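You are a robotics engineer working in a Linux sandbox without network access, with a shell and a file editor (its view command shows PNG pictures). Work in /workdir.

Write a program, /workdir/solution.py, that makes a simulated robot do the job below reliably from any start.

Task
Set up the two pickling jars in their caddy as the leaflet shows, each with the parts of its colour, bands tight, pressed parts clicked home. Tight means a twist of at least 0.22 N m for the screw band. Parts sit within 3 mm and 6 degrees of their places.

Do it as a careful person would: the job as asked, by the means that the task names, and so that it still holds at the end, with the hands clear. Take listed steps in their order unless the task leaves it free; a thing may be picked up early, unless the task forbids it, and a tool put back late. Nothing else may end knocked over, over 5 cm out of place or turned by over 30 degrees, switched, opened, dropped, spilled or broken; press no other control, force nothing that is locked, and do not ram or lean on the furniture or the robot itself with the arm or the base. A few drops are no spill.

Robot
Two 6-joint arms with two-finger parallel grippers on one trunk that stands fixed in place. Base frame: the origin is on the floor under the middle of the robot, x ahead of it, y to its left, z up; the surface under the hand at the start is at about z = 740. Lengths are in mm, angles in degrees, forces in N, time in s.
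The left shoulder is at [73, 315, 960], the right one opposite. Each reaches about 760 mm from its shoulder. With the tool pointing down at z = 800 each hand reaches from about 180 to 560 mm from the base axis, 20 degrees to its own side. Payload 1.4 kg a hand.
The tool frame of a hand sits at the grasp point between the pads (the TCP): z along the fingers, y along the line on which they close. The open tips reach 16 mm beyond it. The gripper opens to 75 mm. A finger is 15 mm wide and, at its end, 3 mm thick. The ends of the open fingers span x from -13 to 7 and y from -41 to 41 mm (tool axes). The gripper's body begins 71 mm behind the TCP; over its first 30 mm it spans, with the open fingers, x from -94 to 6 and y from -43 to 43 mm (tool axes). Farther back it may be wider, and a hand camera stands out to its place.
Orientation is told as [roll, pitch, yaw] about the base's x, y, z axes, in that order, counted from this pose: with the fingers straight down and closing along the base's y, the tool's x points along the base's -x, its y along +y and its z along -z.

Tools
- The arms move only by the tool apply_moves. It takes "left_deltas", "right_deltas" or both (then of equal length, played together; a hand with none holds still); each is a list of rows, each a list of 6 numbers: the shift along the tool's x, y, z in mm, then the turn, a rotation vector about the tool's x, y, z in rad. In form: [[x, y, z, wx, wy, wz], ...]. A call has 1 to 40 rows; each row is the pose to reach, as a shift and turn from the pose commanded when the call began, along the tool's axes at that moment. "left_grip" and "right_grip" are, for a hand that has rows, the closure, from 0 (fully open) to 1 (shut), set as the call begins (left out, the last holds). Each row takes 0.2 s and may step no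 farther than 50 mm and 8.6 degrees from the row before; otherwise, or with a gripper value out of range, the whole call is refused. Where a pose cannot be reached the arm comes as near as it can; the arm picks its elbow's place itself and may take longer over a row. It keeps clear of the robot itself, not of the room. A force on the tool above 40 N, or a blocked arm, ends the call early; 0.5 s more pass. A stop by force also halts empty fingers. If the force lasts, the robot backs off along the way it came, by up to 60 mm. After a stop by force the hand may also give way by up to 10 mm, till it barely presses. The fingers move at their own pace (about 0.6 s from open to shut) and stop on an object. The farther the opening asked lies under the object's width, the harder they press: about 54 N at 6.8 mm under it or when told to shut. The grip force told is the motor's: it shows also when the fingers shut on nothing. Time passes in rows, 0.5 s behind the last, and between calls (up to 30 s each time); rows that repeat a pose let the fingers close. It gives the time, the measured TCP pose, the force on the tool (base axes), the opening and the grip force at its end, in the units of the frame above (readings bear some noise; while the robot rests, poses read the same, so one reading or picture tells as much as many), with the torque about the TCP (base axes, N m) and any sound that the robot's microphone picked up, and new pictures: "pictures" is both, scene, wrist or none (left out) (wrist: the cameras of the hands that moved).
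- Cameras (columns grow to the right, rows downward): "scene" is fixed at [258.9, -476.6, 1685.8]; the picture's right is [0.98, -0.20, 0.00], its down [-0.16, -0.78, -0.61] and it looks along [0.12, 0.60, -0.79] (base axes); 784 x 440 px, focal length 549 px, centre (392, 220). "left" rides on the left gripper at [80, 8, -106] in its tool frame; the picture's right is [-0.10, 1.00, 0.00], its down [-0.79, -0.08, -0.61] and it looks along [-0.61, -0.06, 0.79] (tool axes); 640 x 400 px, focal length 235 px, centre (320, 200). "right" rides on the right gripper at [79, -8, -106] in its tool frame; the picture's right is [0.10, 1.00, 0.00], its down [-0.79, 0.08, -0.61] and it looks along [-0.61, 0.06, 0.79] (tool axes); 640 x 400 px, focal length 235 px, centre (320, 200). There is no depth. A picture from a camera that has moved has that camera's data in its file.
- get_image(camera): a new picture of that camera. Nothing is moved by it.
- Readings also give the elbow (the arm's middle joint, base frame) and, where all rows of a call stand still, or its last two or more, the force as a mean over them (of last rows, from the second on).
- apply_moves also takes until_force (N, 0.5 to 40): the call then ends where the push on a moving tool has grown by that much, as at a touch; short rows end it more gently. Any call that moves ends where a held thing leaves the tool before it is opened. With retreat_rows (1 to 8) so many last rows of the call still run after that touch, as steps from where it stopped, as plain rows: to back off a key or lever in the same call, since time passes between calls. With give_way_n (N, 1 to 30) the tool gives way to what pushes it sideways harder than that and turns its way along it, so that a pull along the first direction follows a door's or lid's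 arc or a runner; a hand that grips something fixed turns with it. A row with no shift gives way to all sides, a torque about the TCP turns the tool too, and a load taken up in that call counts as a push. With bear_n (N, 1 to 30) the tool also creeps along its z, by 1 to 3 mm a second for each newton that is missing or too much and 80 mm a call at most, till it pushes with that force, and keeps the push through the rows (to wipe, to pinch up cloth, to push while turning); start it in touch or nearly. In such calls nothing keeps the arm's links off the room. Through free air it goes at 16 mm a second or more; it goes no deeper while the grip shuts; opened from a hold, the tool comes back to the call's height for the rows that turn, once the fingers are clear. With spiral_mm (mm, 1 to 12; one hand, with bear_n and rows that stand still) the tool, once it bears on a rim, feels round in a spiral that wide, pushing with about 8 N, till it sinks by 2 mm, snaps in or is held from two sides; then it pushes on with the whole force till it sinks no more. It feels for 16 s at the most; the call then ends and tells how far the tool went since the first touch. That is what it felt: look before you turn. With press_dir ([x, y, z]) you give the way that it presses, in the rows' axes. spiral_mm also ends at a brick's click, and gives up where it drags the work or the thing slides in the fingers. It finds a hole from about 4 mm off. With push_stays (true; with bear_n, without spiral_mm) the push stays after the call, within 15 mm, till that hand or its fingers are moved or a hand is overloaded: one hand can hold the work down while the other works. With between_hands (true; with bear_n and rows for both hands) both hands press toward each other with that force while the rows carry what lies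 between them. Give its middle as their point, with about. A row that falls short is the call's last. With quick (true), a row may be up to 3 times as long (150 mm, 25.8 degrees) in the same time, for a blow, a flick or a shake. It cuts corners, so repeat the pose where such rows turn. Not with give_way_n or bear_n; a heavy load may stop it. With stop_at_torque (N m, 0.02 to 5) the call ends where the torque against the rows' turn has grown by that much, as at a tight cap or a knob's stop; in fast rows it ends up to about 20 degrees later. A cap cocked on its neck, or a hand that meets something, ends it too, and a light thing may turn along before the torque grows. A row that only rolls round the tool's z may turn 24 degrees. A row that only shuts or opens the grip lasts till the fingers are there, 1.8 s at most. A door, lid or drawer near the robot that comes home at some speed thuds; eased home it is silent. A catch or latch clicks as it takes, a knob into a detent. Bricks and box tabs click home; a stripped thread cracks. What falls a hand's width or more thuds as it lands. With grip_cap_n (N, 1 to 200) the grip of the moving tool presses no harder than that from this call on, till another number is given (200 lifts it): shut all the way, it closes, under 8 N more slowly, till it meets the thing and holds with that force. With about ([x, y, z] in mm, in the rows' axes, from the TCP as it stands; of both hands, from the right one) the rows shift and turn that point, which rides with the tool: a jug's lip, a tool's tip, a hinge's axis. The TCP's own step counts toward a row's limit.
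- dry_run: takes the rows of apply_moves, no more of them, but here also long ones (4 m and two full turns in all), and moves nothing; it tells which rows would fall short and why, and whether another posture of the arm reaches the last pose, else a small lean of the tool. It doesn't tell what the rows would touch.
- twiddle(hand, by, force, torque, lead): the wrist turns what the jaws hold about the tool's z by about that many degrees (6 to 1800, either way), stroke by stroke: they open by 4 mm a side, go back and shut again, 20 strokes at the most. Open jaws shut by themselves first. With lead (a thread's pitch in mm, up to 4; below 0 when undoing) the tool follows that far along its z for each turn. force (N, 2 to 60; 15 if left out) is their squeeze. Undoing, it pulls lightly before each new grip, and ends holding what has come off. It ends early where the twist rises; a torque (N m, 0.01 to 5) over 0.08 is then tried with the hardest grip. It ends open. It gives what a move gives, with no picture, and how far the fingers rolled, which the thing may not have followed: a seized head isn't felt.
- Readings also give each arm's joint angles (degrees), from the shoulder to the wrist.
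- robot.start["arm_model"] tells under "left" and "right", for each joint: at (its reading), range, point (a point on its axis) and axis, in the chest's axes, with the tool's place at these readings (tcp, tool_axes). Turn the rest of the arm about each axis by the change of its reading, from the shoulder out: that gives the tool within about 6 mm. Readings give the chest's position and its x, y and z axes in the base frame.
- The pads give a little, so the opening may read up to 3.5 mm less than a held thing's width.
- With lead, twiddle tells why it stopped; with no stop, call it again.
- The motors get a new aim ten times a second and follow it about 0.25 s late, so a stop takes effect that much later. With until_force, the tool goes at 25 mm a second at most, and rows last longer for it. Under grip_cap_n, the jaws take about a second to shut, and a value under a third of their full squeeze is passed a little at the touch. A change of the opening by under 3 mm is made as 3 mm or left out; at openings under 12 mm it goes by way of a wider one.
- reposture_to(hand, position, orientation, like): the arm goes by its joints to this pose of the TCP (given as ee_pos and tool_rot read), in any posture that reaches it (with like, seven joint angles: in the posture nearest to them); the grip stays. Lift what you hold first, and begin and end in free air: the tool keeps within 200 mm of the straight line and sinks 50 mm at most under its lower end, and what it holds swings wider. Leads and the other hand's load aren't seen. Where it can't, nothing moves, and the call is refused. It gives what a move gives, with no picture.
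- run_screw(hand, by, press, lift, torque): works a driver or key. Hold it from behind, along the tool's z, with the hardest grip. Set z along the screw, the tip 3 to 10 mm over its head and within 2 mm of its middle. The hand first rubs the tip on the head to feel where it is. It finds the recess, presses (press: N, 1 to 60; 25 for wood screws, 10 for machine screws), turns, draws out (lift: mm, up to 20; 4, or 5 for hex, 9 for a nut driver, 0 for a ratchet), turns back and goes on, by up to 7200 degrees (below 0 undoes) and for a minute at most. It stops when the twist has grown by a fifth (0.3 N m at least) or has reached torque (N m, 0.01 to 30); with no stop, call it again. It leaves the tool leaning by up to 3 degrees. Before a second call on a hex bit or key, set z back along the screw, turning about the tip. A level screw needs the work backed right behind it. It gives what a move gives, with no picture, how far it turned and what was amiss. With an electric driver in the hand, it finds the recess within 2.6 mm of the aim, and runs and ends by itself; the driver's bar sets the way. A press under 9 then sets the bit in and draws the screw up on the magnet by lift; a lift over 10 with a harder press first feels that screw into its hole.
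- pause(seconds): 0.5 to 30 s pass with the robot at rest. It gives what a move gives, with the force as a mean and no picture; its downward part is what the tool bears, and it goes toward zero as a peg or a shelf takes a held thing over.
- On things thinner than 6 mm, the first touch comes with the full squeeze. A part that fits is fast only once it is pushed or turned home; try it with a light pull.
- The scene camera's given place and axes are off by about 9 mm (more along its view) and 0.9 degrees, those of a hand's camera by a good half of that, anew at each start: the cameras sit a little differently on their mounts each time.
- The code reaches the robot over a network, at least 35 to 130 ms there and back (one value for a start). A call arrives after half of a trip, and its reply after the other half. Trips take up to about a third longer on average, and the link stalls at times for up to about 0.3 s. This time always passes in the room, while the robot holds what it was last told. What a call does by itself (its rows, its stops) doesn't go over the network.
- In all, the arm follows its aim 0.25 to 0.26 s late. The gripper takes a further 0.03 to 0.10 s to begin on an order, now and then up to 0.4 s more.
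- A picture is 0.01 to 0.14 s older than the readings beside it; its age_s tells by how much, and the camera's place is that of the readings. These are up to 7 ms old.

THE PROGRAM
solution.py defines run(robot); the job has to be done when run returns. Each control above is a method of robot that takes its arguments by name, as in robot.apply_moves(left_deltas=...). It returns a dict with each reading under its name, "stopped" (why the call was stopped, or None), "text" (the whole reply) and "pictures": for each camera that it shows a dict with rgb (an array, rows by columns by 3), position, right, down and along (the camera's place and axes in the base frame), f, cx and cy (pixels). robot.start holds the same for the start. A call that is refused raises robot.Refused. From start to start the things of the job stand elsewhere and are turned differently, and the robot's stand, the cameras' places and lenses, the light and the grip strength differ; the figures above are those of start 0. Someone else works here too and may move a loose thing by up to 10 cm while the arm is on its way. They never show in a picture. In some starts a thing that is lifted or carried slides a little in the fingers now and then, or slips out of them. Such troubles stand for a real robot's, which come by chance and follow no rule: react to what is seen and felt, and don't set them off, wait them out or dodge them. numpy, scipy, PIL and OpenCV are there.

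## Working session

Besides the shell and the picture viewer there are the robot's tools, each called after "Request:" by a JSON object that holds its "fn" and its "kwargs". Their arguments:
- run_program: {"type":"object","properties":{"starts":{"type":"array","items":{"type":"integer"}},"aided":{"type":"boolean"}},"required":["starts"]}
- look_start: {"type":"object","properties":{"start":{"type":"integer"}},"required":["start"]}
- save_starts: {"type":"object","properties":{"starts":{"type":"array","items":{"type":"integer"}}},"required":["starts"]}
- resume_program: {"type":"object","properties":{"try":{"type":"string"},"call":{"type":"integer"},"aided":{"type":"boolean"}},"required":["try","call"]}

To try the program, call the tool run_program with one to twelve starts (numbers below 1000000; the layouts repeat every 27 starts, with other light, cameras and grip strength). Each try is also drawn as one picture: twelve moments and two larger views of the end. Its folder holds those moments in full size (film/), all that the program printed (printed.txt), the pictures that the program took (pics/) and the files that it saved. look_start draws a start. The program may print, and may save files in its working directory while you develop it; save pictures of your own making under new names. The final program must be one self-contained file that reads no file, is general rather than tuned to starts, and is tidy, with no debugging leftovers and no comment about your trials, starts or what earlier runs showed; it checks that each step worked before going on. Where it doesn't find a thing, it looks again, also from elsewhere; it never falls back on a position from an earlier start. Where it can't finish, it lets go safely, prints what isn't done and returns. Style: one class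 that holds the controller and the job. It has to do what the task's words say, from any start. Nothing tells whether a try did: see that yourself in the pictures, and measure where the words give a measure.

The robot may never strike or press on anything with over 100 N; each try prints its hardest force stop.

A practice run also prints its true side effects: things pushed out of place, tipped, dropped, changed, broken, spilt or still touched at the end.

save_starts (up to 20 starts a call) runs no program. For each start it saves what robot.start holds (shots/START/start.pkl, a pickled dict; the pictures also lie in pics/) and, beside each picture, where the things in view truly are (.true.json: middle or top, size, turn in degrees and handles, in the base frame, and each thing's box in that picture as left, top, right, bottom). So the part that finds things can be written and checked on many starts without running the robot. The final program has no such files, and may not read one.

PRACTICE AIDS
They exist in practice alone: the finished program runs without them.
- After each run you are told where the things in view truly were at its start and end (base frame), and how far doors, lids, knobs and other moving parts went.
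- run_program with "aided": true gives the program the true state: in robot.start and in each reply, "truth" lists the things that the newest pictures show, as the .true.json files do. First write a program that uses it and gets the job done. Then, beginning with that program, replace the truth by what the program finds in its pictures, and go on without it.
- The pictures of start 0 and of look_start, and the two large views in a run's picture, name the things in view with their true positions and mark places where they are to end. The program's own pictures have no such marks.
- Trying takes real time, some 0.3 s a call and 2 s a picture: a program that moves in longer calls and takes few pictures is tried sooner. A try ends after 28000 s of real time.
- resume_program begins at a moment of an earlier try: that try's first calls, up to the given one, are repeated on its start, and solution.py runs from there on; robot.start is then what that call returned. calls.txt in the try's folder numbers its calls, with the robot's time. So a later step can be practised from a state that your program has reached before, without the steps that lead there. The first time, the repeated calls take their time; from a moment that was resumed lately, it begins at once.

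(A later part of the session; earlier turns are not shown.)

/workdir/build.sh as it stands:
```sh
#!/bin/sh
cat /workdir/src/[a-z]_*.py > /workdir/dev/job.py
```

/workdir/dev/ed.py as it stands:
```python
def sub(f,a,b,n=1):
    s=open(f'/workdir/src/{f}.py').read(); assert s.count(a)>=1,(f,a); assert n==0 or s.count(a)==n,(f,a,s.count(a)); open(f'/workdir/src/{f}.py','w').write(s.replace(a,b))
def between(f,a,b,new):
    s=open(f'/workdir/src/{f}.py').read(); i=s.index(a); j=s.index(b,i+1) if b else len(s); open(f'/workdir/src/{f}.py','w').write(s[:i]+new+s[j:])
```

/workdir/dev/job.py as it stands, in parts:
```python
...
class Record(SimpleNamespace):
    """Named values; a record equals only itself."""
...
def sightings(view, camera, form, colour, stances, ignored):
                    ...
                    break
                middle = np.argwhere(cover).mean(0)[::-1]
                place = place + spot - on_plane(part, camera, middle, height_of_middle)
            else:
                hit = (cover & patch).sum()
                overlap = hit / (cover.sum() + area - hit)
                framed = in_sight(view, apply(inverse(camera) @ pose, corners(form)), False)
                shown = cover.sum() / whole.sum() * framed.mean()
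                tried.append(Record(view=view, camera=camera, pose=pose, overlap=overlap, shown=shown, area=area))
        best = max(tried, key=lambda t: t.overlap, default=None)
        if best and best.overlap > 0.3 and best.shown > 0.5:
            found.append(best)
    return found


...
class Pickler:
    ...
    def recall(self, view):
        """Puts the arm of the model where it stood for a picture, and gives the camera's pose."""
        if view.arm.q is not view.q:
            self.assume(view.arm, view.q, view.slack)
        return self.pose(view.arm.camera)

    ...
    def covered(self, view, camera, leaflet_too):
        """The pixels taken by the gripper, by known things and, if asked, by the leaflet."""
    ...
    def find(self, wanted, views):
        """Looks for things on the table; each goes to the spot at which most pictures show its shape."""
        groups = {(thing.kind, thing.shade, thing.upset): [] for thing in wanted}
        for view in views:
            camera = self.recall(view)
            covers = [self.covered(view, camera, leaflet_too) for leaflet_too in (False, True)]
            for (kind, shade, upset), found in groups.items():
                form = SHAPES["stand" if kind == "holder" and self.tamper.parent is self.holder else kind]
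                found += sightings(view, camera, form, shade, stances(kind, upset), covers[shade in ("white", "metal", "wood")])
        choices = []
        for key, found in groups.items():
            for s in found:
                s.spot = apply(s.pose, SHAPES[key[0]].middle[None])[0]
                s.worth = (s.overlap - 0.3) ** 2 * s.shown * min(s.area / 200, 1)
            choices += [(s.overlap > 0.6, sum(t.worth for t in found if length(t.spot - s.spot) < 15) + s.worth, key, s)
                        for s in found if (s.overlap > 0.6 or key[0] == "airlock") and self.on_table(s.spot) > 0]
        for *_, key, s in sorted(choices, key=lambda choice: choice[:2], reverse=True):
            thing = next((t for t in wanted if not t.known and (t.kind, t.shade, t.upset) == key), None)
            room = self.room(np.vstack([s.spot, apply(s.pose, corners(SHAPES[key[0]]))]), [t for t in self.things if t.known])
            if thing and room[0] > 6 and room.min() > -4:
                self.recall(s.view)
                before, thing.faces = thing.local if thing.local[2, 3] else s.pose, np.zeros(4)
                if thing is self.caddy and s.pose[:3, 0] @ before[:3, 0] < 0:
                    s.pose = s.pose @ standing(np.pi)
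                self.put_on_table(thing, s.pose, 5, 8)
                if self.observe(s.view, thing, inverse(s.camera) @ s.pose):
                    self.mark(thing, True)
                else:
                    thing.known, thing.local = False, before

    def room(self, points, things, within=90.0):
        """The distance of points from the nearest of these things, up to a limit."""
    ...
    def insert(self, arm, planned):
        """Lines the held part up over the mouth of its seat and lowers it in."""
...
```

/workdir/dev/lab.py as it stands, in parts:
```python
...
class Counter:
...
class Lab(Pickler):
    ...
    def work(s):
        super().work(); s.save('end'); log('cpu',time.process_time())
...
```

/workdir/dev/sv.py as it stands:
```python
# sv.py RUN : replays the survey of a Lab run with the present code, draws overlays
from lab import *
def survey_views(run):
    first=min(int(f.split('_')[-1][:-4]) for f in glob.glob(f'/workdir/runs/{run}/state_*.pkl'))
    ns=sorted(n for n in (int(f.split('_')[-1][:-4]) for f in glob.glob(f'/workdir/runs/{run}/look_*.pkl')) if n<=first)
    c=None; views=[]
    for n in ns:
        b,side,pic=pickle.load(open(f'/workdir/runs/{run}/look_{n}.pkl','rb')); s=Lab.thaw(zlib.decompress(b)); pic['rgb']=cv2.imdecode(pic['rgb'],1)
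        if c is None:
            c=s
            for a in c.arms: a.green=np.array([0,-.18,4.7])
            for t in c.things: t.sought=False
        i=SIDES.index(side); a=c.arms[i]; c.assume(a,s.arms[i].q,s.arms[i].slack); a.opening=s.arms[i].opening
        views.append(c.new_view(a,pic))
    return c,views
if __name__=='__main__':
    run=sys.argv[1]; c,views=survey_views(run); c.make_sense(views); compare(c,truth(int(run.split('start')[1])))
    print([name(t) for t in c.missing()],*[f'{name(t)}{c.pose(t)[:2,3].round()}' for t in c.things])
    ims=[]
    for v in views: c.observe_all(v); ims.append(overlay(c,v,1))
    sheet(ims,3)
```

```bash
cd /workdir/dev; python - <<'E'
from ed import *
sub('c_vision',"tried.append(Record(view=view, camera=camera, pose=pose, overlap=overlap, shown=shown, area=area))",
"tried.append(Record(view=view, camera=camera, pose=pose, overlap=overlap, shown=shown, area=area))")
sub('c_vision',"""            found.append(best)
""","""            best.pixels = np.nonzero(labels == label)
            found.append(best)
""")
sub('e_model',"""            if thing and room[0] > 6 and room.min() > -4:
                self.recall(s.view)
""","""            if (thing and room[0] > 6 and room.min() > -4
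                    and self.covered(s.view, self.recall(s.view), False)[s.pixels].mean() < 0.4):
""")
E
cd ..; ./build.sh; cd dev; python sv.py 027_start23; cd ..; cat > solution.py <<'E'
import sys; sys.path.insert(0,'/workdir/dev')
from lab import *
def run(robot): Lab(Counter(robot)).work()
E
```

```text
  shift 4.9 rot -0.24 rms 3.59 max 7.1 carrot jar; jar.cad 1 cab.jar -2[4.0, 0.0, -4.0, -4.0] car.jar -180[0.0, -4.0, 0.1, 0.0] pur.air 0
[] p.jar[689. 162.] o.jar[ 375. -567.] p.weight[488. 289.] o.weight[ 498. -349.] p.lid[392. 182.] o.lid[ 360. -341.] p.band[411.  56.] o.band[305. -85.] p.grommet[314. 200.] o.grommet[ 644. -293.] p.airlock[ 372. -113.] o.airlock[ 480. -462.] p.bell[346.  31.] o.bell[ 364. -220.] p.cap[635. 248.] o.cap[ 580. -344.] .caddy[ 541. -110.] .tamper[ 307. -183.] .holder[ 307. -183.] .block[550. 155.] .block[ 553. -453.]
```

Request:
{"fn": "run_program", "kwargs": {"starts": [28,29,32,33,34,35,37,46]}}

```text
start 28: the program ran to its end; ended at 1251 s after 774 calls; force stops 0; side effects: none; picture: runs/028_start28/film.png
truly, at the start (base frame, mm): jar caddy middle [489.0, -55.0, 757.0], turned -91.0 degrees; cabbage jar middle [516.0, 129.0, 791.0], turned -62.0 degrees; pickle weight middle [460.0, 234.0, 754.0], turned -146.0 degrees; purple jar lid middle [489.0, 443.0, 749.0], turned 54.0 degrees; float bell middle [475.0, 293.0, 755.0], turned 176.0 degrees; carrot jar middle [610.0, 31.0, 791.0], turned -142.0 degrees; pickle weight middle [577.0, -259.0, 754.0], turned 134.0 degrees; orange jar lid middle [338.0, -234.0, 749.0], turned -21.0 degrees; float bell middle [459.0, -345.0, 755.0], turned -65.0 degrees; wooden tamper middle [332.0, -117.0, 803.0], turned -62.0 degrees; screw band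 middle [302.0, 265.0, 747.0], turned 84.0 degrees; purple grommet middle [358.0, 141.0, 748.0], turned 173.0 degrees; purple airlock middle [676.0, 209.0, 756.0], turned -32.0 degrees; purple dust cap middle [462.0, 352.0, 747.0], turned -103.0 degrees; screw band middle [345.0, -34.0, 747.0], turned 78.0 degrees; orange grommet middle [638.0, -360.0, 748.0], turned 116.0 degrees
truly, at the end (base frame, mm): jar caddy middle [489.0, -55.0, 757.0], turned -91.0 degrees; cabbage jar middle [491.0, 13.0, 801.0], turned -93.0 degrees; pickle weight middle [489.0, 14.0, 837.0], turned -164.0 degrees; purple jar lid middle [490.0, 13.0, 856.0], turned 5.0 degrees; float bell middle [489.0, 14.0, 901.0], turned 156.0 degrees; carrot jar middle [487.0, -123.0, 801.0], turned -94.0 degrees; pickle weight middle [487.0, -122.0, 837.0], turned 161.0 degrees; orange jar lid middle [487.0, -123.0, 856.0], turned -25.0 degrees; float bell middle [487.0, -123.0, 901.0], turned -41.0 degrees; wooden tamper middle [489.0, -55.0, 802.0], turned -94.0 degrees; screw band middle [491.0, 13.0, 849.0], turned -88.0 degrees; purple grommet middle [490.0, 13.0, 866.0], turned 154.0 degrees; purple airlock middle [490.0, 13.0, 890.0], turned 85.0 degrees; purple dust cap middle [490.0, 13.0, 916.0], turned -154.0 degrees; screw band middle [487.0, -123.0, 849.0], turned -65.0 degrees; orange grommet middle [487.0, -123.0, 865.0], turned 139.0 degrees
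Both jars are set up.

start 29: the program ran to its end; ended at 1818 s after 969 calls; force stops 0; side effects: none; picture: runs/028_start29/film.png
truly, at the start (base frame, mm): jar caddy middle [463.0, 207.0, 757.0], turned -99.0 degrees; cabbage jar middle [421.0, 447.0, 791.0], turned -80.0 degrees; pickle weight middle [362.0, 2.0, 754.0], turned -130.0 degrees; purple jar lid middle [412.0, 571.0, 749.0], turned -94.0 degrees; float bell middle [351.0, 300.0, 755.0], turned -178.0 degrees; carrot jar middle [415.0, -209.0, 791.0], turned -11.0 degrees; pickle weight middle [484.0, -35.0, 754.0], turned 10.0 degrees; orange jar lid middle [283.0, -63.0, 749.0], turned 29.0 degrees; float bell middle [319.0, -166.0, 755.0], turned -76.0 degrees; wooden tamper middle [277.0, 221.0, 803.0], turned -127.0 degrees; screw band middle [291.0, 461.0, 747.0], turned -133.0 degrees; purple grommet middle [292.0, 587.0, 748.0], turned -18.0 degrees; purple airlock middle [516.0, 410.0, 756.0], turned 39.0 degrees; purple dust cap middle [645.0, 543.0, 747.0], turned -110.0 degrees; screw band middle [371.0, -98.0, 747.0], turned 5.0 degrees; orange grommet middle [545.0, -22.0, 748.0], turned 89.0 degrees
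truly, at the end (base frame, mm): jar caddy middle [463.0, 207.0, 757.0], turned -99.0 degrees; cabbage jar middle [473.0, 274.0, 801.0], turned -101.0 degrees; purple jar lid middle [473.0, 274.0, 856.0], turned -137.0 degrees; float bell middle [351.0, 300.0, 755.0], turned -178.0 degrees; carrot jar middle [451.0, 140.0, 801.0], turned -99.0 degrees; orange jar lid middle [452.0, 141.0, 856.0], turned 50.0 degrees; float bell middle [319.0, -166.0, 755.0], turned -76.0 degrees; wooden tamper middle [277.0, 221.0, 803.0], turned -127.0 degrees; screw band middle [473.0, 274.0, 849.0], turned 60.0 degrees; purple grommet middle [473.0, 274.0, 866.0], turned -80.0 degrees; purple airlock middle [527.0, 36.0, 756.0], turned 69.0 degrees; purple dust cap middle [645.0, 543.0, 747.0], turned -110.0 degrees; screw band middle [451.0, 140.0, 849.0], turned -67.0 degrees; orange grommet middle [452.0, 141.0, 866.0], turned 90.0 degrees; orange airlock middle [462.0, 220.0, 800.0], turned 57.0 degrees; orange dust cap middle [581.0, -160.0, 747.0], turned -81.0 degrees
t was
purple airlock: things stand otherwise than planned
purple airlock: it isn't seen where it was
purple airlock: things stand otherwise than planned
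purple airlock: it isn't seen where it was
purple airlock: things stand otherwise than planned
purple airlock: things stand otherwise than planned
purple airlock: it isn't seen where it was
purple airlock: things stand otherwise than planned
purple airlock: it isn't seen where it was
purple airlock: things stand otherwise than planned
purple airlock: the fingers missed it
purple airlock: things stand otherwise than planned
purple airlock: it isn't seen where it was
purple airlock: things stand otherwise than planned
orange airlock: things stand otherwise than planned
orange airlock: things stand otherwise than planned
orange airlock: things stand otherwise than planned
orange airlock: it isn't seen where it was
orange airlock: things stand otherwise than planned
orange airlock: things stand otherwise than planned
orange airlock: things stand otherwise than planned
orange airlock: things stand otherwise than planned
orange airlock: things stand otherwise than planned
orange airlock: things stand otherwise than planned
orange airlock: things stand otherwise than planned
orange airlock: things stand otherwise than planned
orange airlock: things stand otherwise than planned
orange airlock: things stand otherwise than planned
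orange airlock: things stand otherwise than planned
purple airlock: it isn't seen where it was
purple airlock: things stand otherwise than planned
purple airlock: it isn't seen where it was
purple airlock: things stand otherwise than planned
purple airlock: things stand otherwise than planned
purple airlock: things stand otherwise than planned
purple airlock: it isn't seen where it was
purple airlock: things stand otherwise than planned
purple airlock: the fingers missed it
purple airlock: it isn't seen where it was
purple airlock: things stand otherwise than planned
purple airlock: things stand otherwise than planned
purple airlock: things stand otherwise than planned
purple airlock: things stand otherwise than planned
purple airlock: the fingers missed it
purple airlock: things stand otherwise than planned
orange airlock: it isn't seen where it was
orange airlock: it isn't seen where it was
orange airlock: things stand otherwise than planned
orange airlock: there is no way to take it there
Not done: purple airlock, orange airlock, purple bell, orange bell, purple cap, orange cap, tamper

start 32: the program ran to its end; ended at 1366 s after 801 calls; force stops 0; side effects: none; picture: runs/028_start32/film.png
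truly, at the start (base frame, mm): jar caddy middle [444.0, -77.0, 757.0], turned -95.0 degrees; cabbage jar middle [558.0, 114.0, 791.0], turned 3.0 degrees; pickle weight middle [296.0, 192.0, 754.0], turned 143.0 degrees; purple jar lid middle [414.0, 118.0, 749.0], turned 88.0 degrees; float bell middle [258.0, 339.0, 755.0], turned -44.0 degrees; carrot jar middle [311.0, -285.0, 791.0], turned -4.0 degrees; pickle weight middle [554.0, 30.0, 754.0], turned -107.0 degrees; orange jar lid middle [639.0, -397.0, 749.0], turned 123.0 degrees; float bell middle [388.0, -430.0, 755.0], turned -29.0 degrees; wooden tamper middle [290.0, -123.0, 803.0], turned -82.0 degrees; screw band middle [660.0, 235.0, 747.0], turned 97.0 degrees; purple grommet middle [256.0, 266.0, 748.0], turned -81.0 degrees; purple airlock middle [424.0, 231.0, 756.0], turned 75.0 degrees; purple dust cap middle [343.0, 285.0, 747.0], turned -61.0 degrees; screw band middle [443.0, -280.0, 747.0], turned -93.0 degrees; orange grommet middle [443.0, -347.0, 748.0], turned -46.0 degrees
truly, at the end (base frame, mm): jar caddy middle [444.0, -77.0, 757.0], turned -95.0 degrees; cabbage jar middle [449.0, -9.0, 801.0], turned -95.0 degrees; purple jar lid middle [449.0, -8.0, 856.0], turned 60.0 degrees; float bell middle [448.0, -9.0, 901.0], turned -82.0 degrees; carrot jar middle [438.0, -145.0, 801.0], turned -94.0 degrees; pickle weight middle [437.0, -145.0, 837.0], turned -110.0 degrees; orange jar lid middle [437.0, -145.0, 856.0], turned 164.0 degrees; float bell middle [436.0, -145.0, 901.0], turned 7.0 degrees; wooden tamper middle [443.0, -78.0, 802.0], turned -147.0 degrees; screw band middle [449.0, -9.0, 849.0], turned -31.0 degrees; purple grommet middle [449.0, -8.0, 866.0],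 turned 167.0 degrees; purple airlock middle [449.0, -8.0, 890.0], turned 144.0 degrees; purple dust cap middle [449.0, -8.0, 916.0], turned -96.0 degrees; screw band middle [438.0, -145.0, 849.0], turned 153.0 degrees; orange grommet middle [437.0, -145.0, 866.0], turned -20.0 degrees; orange airlock middle [437.0, -145.0, 890.0], turned -168.0 degrees
purple bell: it isn't seen where it was
Both jars are set up.

start 33: the program ran to its end; ended at 1387 s after 881 calls; force stops 0; side effects: none; picture: runs/028_start33/film.png
truly, at the start (base frame, mm): jar caddy middle [552.0, -206.0, 757.0], turned 118.0 degrees; cabbage jar middle [608.0, 4.0, 791.0], turned 102.0 degrees; pickle weight middle [446.0, -27.0, 754.0], turned -85.0 degrees; purple jar lid middle [371.0, 17.0, 749.0], turned 172.0 degrees; float bell middle [329.0, 98.0, 755.0], turned -151.0 degrees; carrot jar middle [468.0, -406.0, 791.0], turned 73.0 degrees; pickle weight middle [371.0, -126.0, 754.0], turned 157.0 degrees; orange jar lid middle [375.0, -502.0, 749.0], turned 160.0 degrees; float bell middle [290.0, -360.0, 755.0], turned 150.0 degrees; wooden tamper middle [355.0, -199.0, 803.0], turned -90.0 degrees; screw band middle [650.0, 99.0, 747.0], turned -8.0 degrees; purple grommet middle [362.0, 195.0, 748.0], turned 53.0 degrees; purple airlock middle [456.0, 115.0, 756.0], turned 161.0 degrees; purple dust cap middle [526.0, 206.0, 747.0], turned 111.0 degrees; screw band middle [360.0, -333.0, 747.0], turned -169.0 degrees; orange grommet middle [344.0, -408.0, 748.0], turned 100.0 degrees
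truly, at the end (base frame, mm): jar caddy middle [552.0, -206.0, 757.0], turned 118.0 degrees; cabbage jar middle [583.0, -266.0, 801.0], turned 116.0 degrees; pickle weight middle [519.0, -147.0, 837.0], turned -105.0 degrees; purple jar lid middle [582.0, -266.0, 856.0], turned 121.0 degrees; float bell middle [519.0, -146.0, 901.0], turned 160.0 degrees; carrot jar middle [520.0, -146.0, 801.0], turned 116.0 degrees; pickle weight middle [582.0, -267.0, 837.0], turned 93.0 degrees; orange jar lid middle [520.0, -146.0, 856.0], turned -159.0 degrees; float bell middle [580.0, -266.0, 901.0], turned -138.0 degrees; wooden tamper middle [551.0, -206.0, 802.0], turned -77.0 degrees; screw band middle [520.0, -146.0, 849.0], turned -101.0 degrees; purple grommet middle [582.0, -266.0, 866.0], turned -11.0 degrees; purple airlock middle [582.0, -266.0, 890.0], turned 164.0 degrees; purple dust cap middle [582.0, -266.0, 916.0], turned 47.0 degrees; screw band middle [583.0, -266.0, 849.0], turned 106.0 degrees; orange grommet middle [520.0, -146.0, 866.0], turned 137.0 degrees
Both jars are set up.

start 34: the program ran to its end; ended at 1751 s after 788 calls; force stops 0; side effects: kraut purple grommet on the floor; picture: runs/028_start34/film.png
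truly, at the start (base frame, mm): jar caddy middle [435.0, -173.0, 757.0], turned 92.0 degrees; cabbage jar middle [572.0, 184.0, 791.0], turned -51.0 degrees; pickle weight middle [582.0, -59.0, 754.0], turned -40.0 degrees; purple jar lid middle [673.0, 79.0, 749.0], turned -39.0 degrees; float bell middle [315.0, 113.0, 755.0], turned -176.0 degrees; carrot jar middle [570.0, -408.0, 791.0], turned -179.0 degrees; pickle weight middle [386.0, 7.0, 754.0], turned -12.0 degrees; orange jar lid middle [419.0, -374.0, 749.0], turned -178.0 degrees; float bell middle [504.0, -368.0, 755.0], turned -173.0 degrees; wooden tamper middle [320.0, -331.0, 803.0], turned -67.0 degrees; screw band middle [271.0, -208.0, 747.0], turned -110.0 degrees; purple grommet middle [516.0, 28.0, 748.0], turned 13.0 degrees; purple airlock middle [573.0, -306.0, 756.0], turned -162.0 degrees; purple dust cap middle [315.0, -86.0, 747.0], turned -144.0 degrees; screw band middle [437.0, -590.0, 747.0], turned -130.0 degrees; orange grommet middle [260.0, -346.0, 748.0], turned 75.0 degrees
truly, at the end (base frame, mm): jar caddy middle [435.0, -173.0, 757.0], turned 92.0 degrees; cabbage jar middle [438.0, -241.0, 801.0], turned 90.0 degrees; pickle weight middle [437.0, -242.0, 837.0], turned -99.0 degrees; purple jar lid middle [438.0, -240.0, 856.0], turned -70.0 degrees; float bell middle [315.0, 113.0, 755.0], turned -176.0 degrees; carrot jar middle [433.0, -105.0, 801.0], turned 90.0 degrees; pickle weight middle [432.0, -104.0, 837.0], turned -26.0 degrees; orange jar lid middle [432.0, -105.0, 856.0], turned -164.0 degrees; float bell middle [504.0, -368.0, 755.0], turned -173.0 degrees; wooden tamper middle [320.0, -331.0, 803.0], turned -67.0 degrees; screw band middle [433.0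, -105.0, 849.0], turned 143.0 degrees; purple airlock middle [573.0, -306.0, 756.0], turned -162.0 degrees; purple dust cap middle [315.0, -86.0, 747.0], turned -144.0 degrees; screw band middle [438.0, -241.0, 849.0], turned -163.0 degrees; orange grommet middle [432.0, -105.0, 866.0], turned -149.0 degrees; orange airlock middle [356.0, -461.0, 756.0], turned -125.0 degrees
purple grommet: it doesn't go in
purple grommet: the fingers missed it
purple grommet: the fingers missed it
purple grommet: the fingers missed it
purple grommet: it isn't seen where it was
purple grommet: it isn't seen where it was
purple grommet: the fingers missed it
purple grommet: it isn't seen where it was
purple grommet: it isn't seen where it was
purple grommet: it isn't seen where it was
purple grommet: it isn't seen where it was
purple grommet: it isn't seen where it was
purple grommet: it isn't seen where it was
purple grommet: it isn't seen where it was
purple grommet: it isn't seen where it was
purple grommet: it isn't seen where it was
purple grommet: it isn't seen where it was
purple grommet: it isn't seen where it was
purple grommet: it isn't seen where it was
purple grommet: it isn't seen where it was
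purple grommet: it isn't seen where it was
purple grommet: it isn't seen where it was
purple grommet: it isn't seen where it was
purple grommet: it isn't seen where it was
purple grommet: it isn't seen where it was
purple grommet: it isn't seen where it was
purple grommet: it isn't seen where it was
purple grommet: it isn't seen where it was
purple grommet: it isn't seen where it was
purple grommet: it isn't seen where it was
purple grommet: the fingers missed it
purple grommet: it isn't seen where it was
Not done: purple grommet, purple airlock, orange airlock, orange bell, purple bell, purple cap, orange cap, tamper

start 35: the program ran to its end; ended at 1719 s after 1155 calls; force stops 0; side effects: none; picture: runs/028_start35/film.png
truly, at the start (base frame, mm): jar caddy middle [497.0, 253.0, 757.0], turned -89.0 degrees; cabbage jar middle [399.0, 551.0, 791.0], turned -13.0 degrees; pickle weight middle [327.0, 55.0, 754.0], turned -13.0 degrees; purple jar lid middle [395.0, 294.0, 749.0], turned -99.0 degrees; float bell middle [422.0, 432.0, 755.0], turned -59.0 degrees; carrot jar middle [624.0, 220.0, 791.0], turned -15.0 degrees; pickle weight middle [399.0, -37.0, 754.0], turned -51.0 degrees; orange jar lid middle [345.0, -144.0, 749.0], turned 103.0 degrees; float bell middle [631.0, 105.0, 755.0], turned 127.0 degrees; wooden tamper middle [336.0, 209.0, 803.0], turned -67.0 degrees; screw band middle [673.0, 569.0, 747.0], turned -65.0 degrees; purple grommet middle [378.0, 444.0, 748.0], turned -72.0 degrees; purple airlock middle [509.0, 438.0, 756.0], turned 77.0 degrees; purple dust cap middle [362.0, 646.0, 747.0], turned 134.0 degrees; screw band middle [451.0, 46.0, 747.0], turned -144.0 degrees; orange grommet middle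 [683.0, -55.0, 748.0], turned -75.0 degrees
truly, at the end (base frame, mm): jar caddy middle [497.0, 252.0, 757.0], turned -89.0 degrees; cabbage jar middle [495.0, 320.0, 801.0], turned -89.0 degrees; pickle weight middle [494.0, 321.0, 837.0], turned 34.0 degrees; purple jar lid middle [494.0, 321.0, 856.0], turned -113.0 degrees; float bell middle [492.0, 321.0, 901.0], turned -73.0 degrees; carrot jar middle [497.0, 183.0, 801.0], turned -89.0 degrees; pickle weight middle [495.0, 184.0, 837.0], turned -21.0 degrees; orange jar lid middle [498.0, 183.0, 856.0], turned 141.0 degrees; float bell middle [499.0, 184.0, 901.0], turned 109.0 degrees; wooden tamper middle [497.0, 253.0, 802.0], turned -36.0 degrees; screw band middle [495.0, 320.0, 849.0], turned -174.0 degrees; purple grommet middle [494.0, 321.0, 866.0], turned -66.0 degrees; purple airlock middle [494.0, 321.0, 890.0], turned -152.0 degrees; purple dust cap middle [494.0, 321.0, 916.0], turned 93.0 degrees; screw band middle [497.0, 183.0, 849.0], turned 126.0 degrees; orange grommet middle [498.0, 183.0, 866.0], turned -56.0 degrees
purple band: things stand otherwise than planned
orange grommet: stopped in row 12 (right hand): the arm was blocked (hand on something outside); the commanded pose is now the measured one
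orange airlock: it doesn't go in
Both jars are set up.

start 37: the program ran to its end; ended at 629 s after 247 calls; force stops 0; side effects: none; picture: runs/028_start37/film.png
truly, at the start (base frame, mm): jar caddy middle [367.0, 165.0, 757.0], turned 84.0 degrees; cabbage jar middle [229.0, 442.0, 791.0], turned -147.0 degrees; pickle weight middle [191.0, 309.0, 754.0], turned 48.0 degrees; purple jar lid middle [351.0, 398.0, 749.0], turned -153.0 degrees; float bell middle [505.0, 359.0, 755.0], turned 67.0 degrees; carrot jar middle [335.0, -317.0, 791.0], turned -144.0 degrees; pickle weight middle [322.0, -98.0, 754.0], turned 99.0 degrees; orange jar lid middle [254.0, -225.0, 749.0], turned 95.0 degrees; float bell middle [233.0, 113.0, 755.0], turned 49.0 degrees; wooden tamper middle [250.0, 204.0, 803.0], turned -87.0 degrees; screw band middle [561.0, 478.0, 747.0], turned -68.0 degrees; purple grommet middle [254.0, 260.0, 748.0], turned 164.0 degrees; purple airlock middle [404.0, 590.0, 756.0], turned -113.0 degrees; purple dust cap middle [353.0, 508.0, 747.0], turned -161.0 degrees; screw band middle [522.0, 50.0, 747.0], turned 129.0 degrees; orange grommet middle [229.0, -125.0, 748.0], turned 91.0 degrees
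truly, at the end (base frame, mm): jar caddy middle [367.0, 165.0, 757.0], turned 84.0 degrees; cabbage jar middle [359.0, 96.0, 801.0], turned 83.0 degrees; pickle weight middle [191.0, 309.0, 754.0], turned 48.0 degrees; purple jar lid middle [351.0, 398.0, 749.0], turned -153.0 degrees; float bell middle [505.0, 359.0, 755.0], turned 67.0 degrees; carrot jar middle [375.0, 232.0, 801.0], turned 84.0 degrees; pickle weight middle [360.0, 97.0, 837.0], turned 108.0 degrees; orange jar lid middle [254.0, -225.0, 749.0], turned 95.0 degrees; float bell middle [233.0, 113.0, 755.0], turned 49.0 degrees; wooden tamper middle [250.0, 204.0, 803.0], turned -87.0 degrees; screw band middle [561.0, 478.0, 747.0], turned -68.0 degrees; purple grommet middle [254.0, 260.0, 748.0], turned 164.0 degrees; purple airlock middle [404.0, 590.0, 756.0], turned -113.0 degrees; purple dust cap middle [353.0, 508.0, 747.0], turned -161.0 degrees; screw band middle [522.0, 50.0, 747.0], turned 129.0 degrees; orange airlock middle [543.0, -127.0, 756.0], turned -17.0 degrees
orange weight: it can't be found
orange weight: it can't be found
Not done: orange weight, purple lid, orange lid, purple band, orange band, purple grommet, orange grommet, purple airlock, orange airlock, orange bell, purple bell, purple cap, orange cap, tamper

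start 46: the program ran to its end; ended at 1241 s after 779 calls; force stops 0; side effects: none; picture: runs/028_start46/film.png
truly, at the start (base frame, mm): jar caddy middle [381.0, -28.0, 757.0], turned -176.0 degrees; cabbage jar middle [490.0, 102.0, 791.0], turned 85.0 degrees; pickle weight middle [283.0, 214.0, 754.0], turned 82.0 degrees; purple jar lid middle [571.0, -117.0, 749.0], turned -161.0 degrees; float bell middle [257.0, 94.0, 755.0], turned -49.0 degrees; carrot jar middle [481.0, -164.0, 791.0], turned 134.0 degrees; pickle weight middle [531.0, -286.0, 754.0], turned -83.0 degrees; orange jar lid middle [601.0, -507.0, 749.0], turned -61.0 degrees; float bell middle [434.0, -513.0, 755.0], turned -15.0 degrees; wooden tamper middle [383.0, -156.0, 803.0], turned -115.0 degrees; screw band middle [382.0, 93.0, 747.0], turned -42.0 degrees; purple grommet middle [394.0, 307.0, 748.0], turned 142.0 degrees; purple airlock middle [593.0, 151.0, 756.0], turned 8.0 degrees; purple dust cap middle [395.0, 188.0, 747.0], turned 120.0 degrees; screw band middle [280.0, -187.0, 747.0], turned -63.0 degrees; orange grommet middle [570.0, -337.0, 748.0], turned -99.0 degrees
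truly, at the end (base frame, mm): jar caddy middle [381.0, -28.0, 757.0], turned -176.0 degrees; cabbage jar middle [448.0, -23.0, 801.0], turned -178.0 degrees; pickle weight middle [447.0, -23.0, 837.0], turned 54.0 degrees; purple jar lid middle [448.0, -23.0, 856.0], turned -161.0 degrees; float bell middle [447.0, -24.0, 901.0], turned -92.0 degrees; carrot jar middle [312.0, -32.0, 801.0], turned -178.0 degrees; pickle weight middle [312.0, -32.0, 837.0], turned -37.0 degrees; orange jar lid middle [312.0, -32.0, 856.0], turned 22.0 degrees; float bell middle [312.0, -34.0, 901.0], turned 62.0 degrees; wooden tamper middle [381.0, -28.0, 802.0], turned -37.0 degrees; screw band middle [448.0, -23.0, 849.0], turned -137.0 degrees; purple grommet middle [448.0, -23.0, 866.0], turned 101.0 degrees; purple airlock middle [448.0, -23.0, 890.0], turned -148.0 degrees; purple dust cap middle [448.0, -23.0, 916.0], turned 96.0 degrees; screw band middle [312.0, -32.0, 849.0], turned -157.0 degrees; orange grommet middle [312.0, -32.0, 866.0], turned -52.0 degrees
purple jar: stopped in row 5 (left hand): the held thing left the tool; the commanded pose is now the measured one
Both jars are set up.
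```

```bash
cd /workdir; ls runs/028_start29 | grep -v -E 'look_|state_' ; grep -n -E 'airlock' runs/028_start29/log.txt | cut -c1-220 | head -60
```

```text
calls.txt
film
film.png
log.txt
pics
printed.txt
solution.py
1:survey missing [] table [-220.  480.  930.  870.] p.jar[424. 448.] o.jar[ 416. -213.] p.weight[362.  -1.] o.weight[484. -38.] p.lid[414. 572.] o.lid[283. -66.] p.band[ 371. -101.] o.band[292. 461.] p.grommet[294. 587.]
223:== p.airlock at call 535 t 876.2 real 855
224: plan p.airlock left cost 6.1 [505. 398. 763.] yaw 39 lean -35 -> seat [471. 279. 906.] yaw -253 lean 55 (0.1s)
225:   look 538: p.jar!(62,0.28,0.24) p.airlock(189,0.24,0.68)
226:   look 540: p.airlock(183,0.20,0.65)
228:   look 545: p.airlock(205,0.28,0.74)
229: plan p.airlock left cost 5.3 held -> seat [471. 279. 905.] yaw -253 lean 55 (0.0s)
230:   look 548: p.lid!(12,1.00,0.29) p.band(77,0.95,0.80) p.airlock(203,0.62,0.41) off [-2.6  1.1 31.5] tilt 0.8
231:   look 551: p.lid(15,1.00,0.44) p.band(76,0.95,0.74) p.airlock(202,0.70,0.43) off [ 0.3 -0.2 17.3] tilt 0.1
234:   look 562: p.band(111,0.63,0.52) p.airlock(199,0.88,0.47) off [-8.7  2.4 11.8] tilt 3.4
235:   look 567: p.band(121,0.72,0.64) p.airlock(197,0.89,0.52) off [-8.2  1.7 10.3] tilt 1.3
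236:   look 572: p.band(138,0.78,0.71) p.airlock(186,0.89,0.54) off [-8.8  2.2 12.5] tilt 5.0
237:   look 577: p.airlock(191,0.91,0.61) off [-9.2  2.7 12.3] tilt 2.9
238:   look 582: p.band(93,1.00,0.98) p.airlock(203,0.93,0.56) off [-9.2  2.5 10.4] tilt 2.4
239:   look 585: p.band(57,1.00,1.00) p.airlock(172,0.75,0.39) off [-8.1  3.   6.9] tilt 2.8
240:   look 588: p.band(57,1.00,1.00) p.airlock(147,0.86,0.38) off [-8.1  2.1  4.7] tilt 4.9
241:   look 593: p.band(57,1.00,1.00) p.airlock(113,0.94,0.40) off [-6.2  1.5 -1.2] tilt 2.2
243:   look 597: p.airlock!(14,1.00,0.29)
245:== p.airlock at call 597 t 949.3 real 933
247:   look 600: p.airlock(174,0.99,0.48)
248: plan p.airlock left cost 0.2 [467. 290. 914.] yaw 14 lean -15 -> seat [470. 274. 907.] yaw -13 lean -15 (0.1s)
249:   look 603: p.lid!(28,1.00,0.29) p.grommet(43,1.00,0.70) p.airlock!(189,0.85,0.29)
250:MISHAP [603] p.airlock: it isn't seen where it was ['pick', 'sight']
252:== p.airlock at call 605 t 975.5 real 946
254:   look 607: p.airlock(172,1.00,0.46)
255: plan p.airlock left cost 0.8 [467. 294. 914.] yaw -31 lean -16 -> seat [471. 274. 907.] yaw -28 lean -10 (0.1s)
256:   look 610: p.grommet(14,1.00,0.76) p.airlock!(189,0.93,0.31)
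257:MISHAP [610] p.airlock: things stand otherwise than planned ['pick']
259:== p.airlock at call 611 t 989.8 real 954
260: plan p.airlock left cost 3.9 [454. 292. 905.] yaw -72 lean -18 -> seat [473. 272. 907.] yaw -103 lean 10 (0.0s)
261:   look 614: p.airlock!(190,0.89,0.35)
262:   look 617: p.band(156,0.91,0.86) p.airlock!(204,0.80,0.25)
263:MISHAP [617] p.airlock: it isn't seen where it was ['pick', 'sight']
265:== p.airlock at call 619 t 1002.2 real 963
267:   look 621: p.airlock(174,1.00,0.39)
268: plan p.airlock left cost 5.6 [463. 292. 898.] yaw -250 lean 18 -> seat [471. 271. 907.] yaw 47 lean -15 (0.0s)
269:   look 625: p.band(203,0.98,0.82) p.airlock(196,0.93,0.46)
270:MISHAP [625] p.airlock: things stand otherwise than planned ['pick']
272:== p.airlock at call 627 t 1023.3 real 973
273: plan p.airlock left cost 3.9 [460. 273. 914.] yaw -69 lean -29 -> seat [471. 270. 907.] yaw 47 lean -15 (0.0s)
274:   look 631: p.grommet(45,1.00,0.78) p.airlock!(187,0.27,0.11)
275:MISHAP [631] p.airlock: it isn't seen where it was ['pick', 'sight']
277:== p.airlock at call 633 t 1040.4 real 982
279:   look 635: p.airlock!(159,0.57,0.22) o.airlock!(18,0.00,0.43)
280: plan p.airlock left cost 6.5 [463. 296. 909.] yaw -252 lean 7 -> seat [468. 274. 907.] yaw -13 lean -30 (0.0s)
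281:   look 639: p.grommet(62,1.00,0.74) p.airlock!(188,0.81,0.25)
282:MISHAP [639] p.airlock: things stand otherwise than planned ['pick']
284:== p.airlock at call 641 t 1062.9 real 993
285: plan p.airlock left cost 1.5 [464. 264. 917.] yaw 47 lean -21 -> seat [471. 270. 907.] yaw 47 lean -15 (0.1s)
286:   look 644: p.lid!(30,1.00,0.32) p.grommet(18,1.00,0.62) p.airlock!(189,0.91,0.29)
287:MISHAP [644] p.airlock: things stand otherwise than planned ['pick']
289:== p.airlock at call 645 t 1070.2 real 997
290: plan p.airlock left cost 4.5 [451. 275. 895.] yaw -68 lean -30 -> seat [472. 271. 907.] yaw 47 lean -10 (0.0s)
291:   look 649: p.lid!(20,1.00,0.32) p.band(156,0.90,0.80) p.grommet(23,0.99,0.68) p.airlock!(174,0.84,0.29)
292:MISHAP [649] p.airlock: it isn't seen where it was ['pick', 'sight']
294:== p.airlock at call 651 t 1084.0 real 1005
296:   look 653: p.lid!(18,1.00,0.31) p.airlock!(175,1.00,0.35)
297: plan p.airlock left cost 6.0 [458. 288. 902.] yaw -70 lean -6 -> seat [473. 271. 908.] yaw -103 lean 15 (0.0s)
298:   look 656: p.band(148,0.96,0.84) p.airlock!(185,0.98,0.32)
299:MISHAP [656] p.airlock: things stand otherwise than planned ['pick']
```

```bash
cd /workdir; sed -n 222,247p runs/028_start29/log.txt | cut -c1-220; cat dev/crop.py; cd dev; python crop.py 028_start29 220,130,200,170,2 548 551 562 572 582 593 597 600 603 | tail -3
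```

```text
 DONE o.grommet [0.2 0.3 0.6] tilt 0.8 
== p.airlock at call 535 t 876.2 real 855
 plan p.airlock left cost 6.1 [505. 398. 763.] yaw 39 lean -35 -> seat [471. 279. 906.] yaw -253 lean 55 (0.1s)
   look 538: p.jar!(62,0.28,0.24) p.airlock(189,0.24,0.68)
   look 540: p.airlock(183,0.20,0.65)
  close_on [540-543]  F [-0.7  0.2  1.4] Mz -0.01 w 31.0
   look 545: p.airlock(205,0.28,0.74)
 plan p.airlock left cost 5.3 held -> seat [471. 279. 905.] yaw -253 lean 55 (0.0s)
   look 548: p.lid!(12,1.00,0.29) p.band(77,0.95,0.80) p.airlock(203,0.62,0.41) off [-2.6  1.1 31.5] tilt 0.8
   look 551: p.lid(15,1.00,0.44) p.band(76,0.95,0.74) p.airlock(202,0.70,0.43) off [ 0.3 -0.2 17.3] tilt 0.1
  bear [552-554] 3 off [ 1.9 -0.8 15.6] tilt 1.4 F [-1.2  0.4 -0.5] Mz -0.03 w 31.0
  bear [554-556] 6 off [ 1.8 -0.  15.6] tilt 1.5 F [-0.7 -0.1 -0.8] Mz 0.0 w 31.0
   look 562: p.band(111,0.63,0.52) p.airlock(199,0.88,0.47) off [-8.7  2.4 11.8] tilt 3.4
   look 567: p.band(121,0.72,0.64) p.airlock(197,0.89,0.52) off [-8.2  1.7 10.3] tilt 1.3
   look 572: p.band(138,0.78,0.71) p.airlock(186,0.89,0.54) off [-8.8  2.2 12.5] tilt 5.0
   look 577: p.airlock(191,0.91,0.61) off [-9.2  2.7 12.3] tilt 2.9
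   look 582: p.band(93,1.00,0.98) p.airlock(203,0.93,0.56) off [-9.2  2.5 10.4] tilt 2.4
   look 585: p.band(57,1.00,1.00) p.airlock(172,0.75,0.39) off [-8.1  3.   6.9] tilt 2.8
   look 588: p.band(57,1.00,1.00) p.airlock(147,0.86,0.38) off [-8.1  2.1  4.7] tilt 4.9
   look 593: p.band(57,1.00,1.00) p.airlock(113,0.94,0.40) off [-6.2  1.5 -1.2] tilt 2.2
  insert [545-593] off [-6.2  1.5 -1.2] tilt 2.2 F [-0.8 -0.7  0.4] Mz -0.01 w 31.0
   look 597: p.airlock!(14,1.00,0.29)
  leave [593-597]  F [ 0.3 -0.6 -0.7] Mz 0.0 w 42.9
== p.airlock at call 597 t 949.3 real 933
  inspect [474. 274. 890.]
   look 600: p.airlock(174,0.99,0.48)
# crop.py RUN x,y,w,h[,k] N...   overlays of looks, replayed with the present code
from lab import *
box=list(map(int,sys.argv[2].split(','))); k=box[4] if len(box)>4 else 3; ims=[]
for n in sys.argv[3:]:
    run,n=n.split(':') if ':' in n else (sys.argv[1],n)
    c,arm,v=replay(run,n); c.observe_all(v); c.follow_changes(v)
    im=overlay(c,v,k)[box[1]:box[1]+box[3],box[0]:box[0]+box[2]].copy(); cv2.putText(im,n,(5,20),0,.7,(255,255,255),2); ims.append(im)
sheet(ims,min(len(ims),max(1,1930//box[2])))
```

```bash
cd /workdir/dev; python crop.py 028_start29 720,330,480,480,3 545 548 551 562 582 593 600 603 | tail -3
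```

```text
(no output)
```

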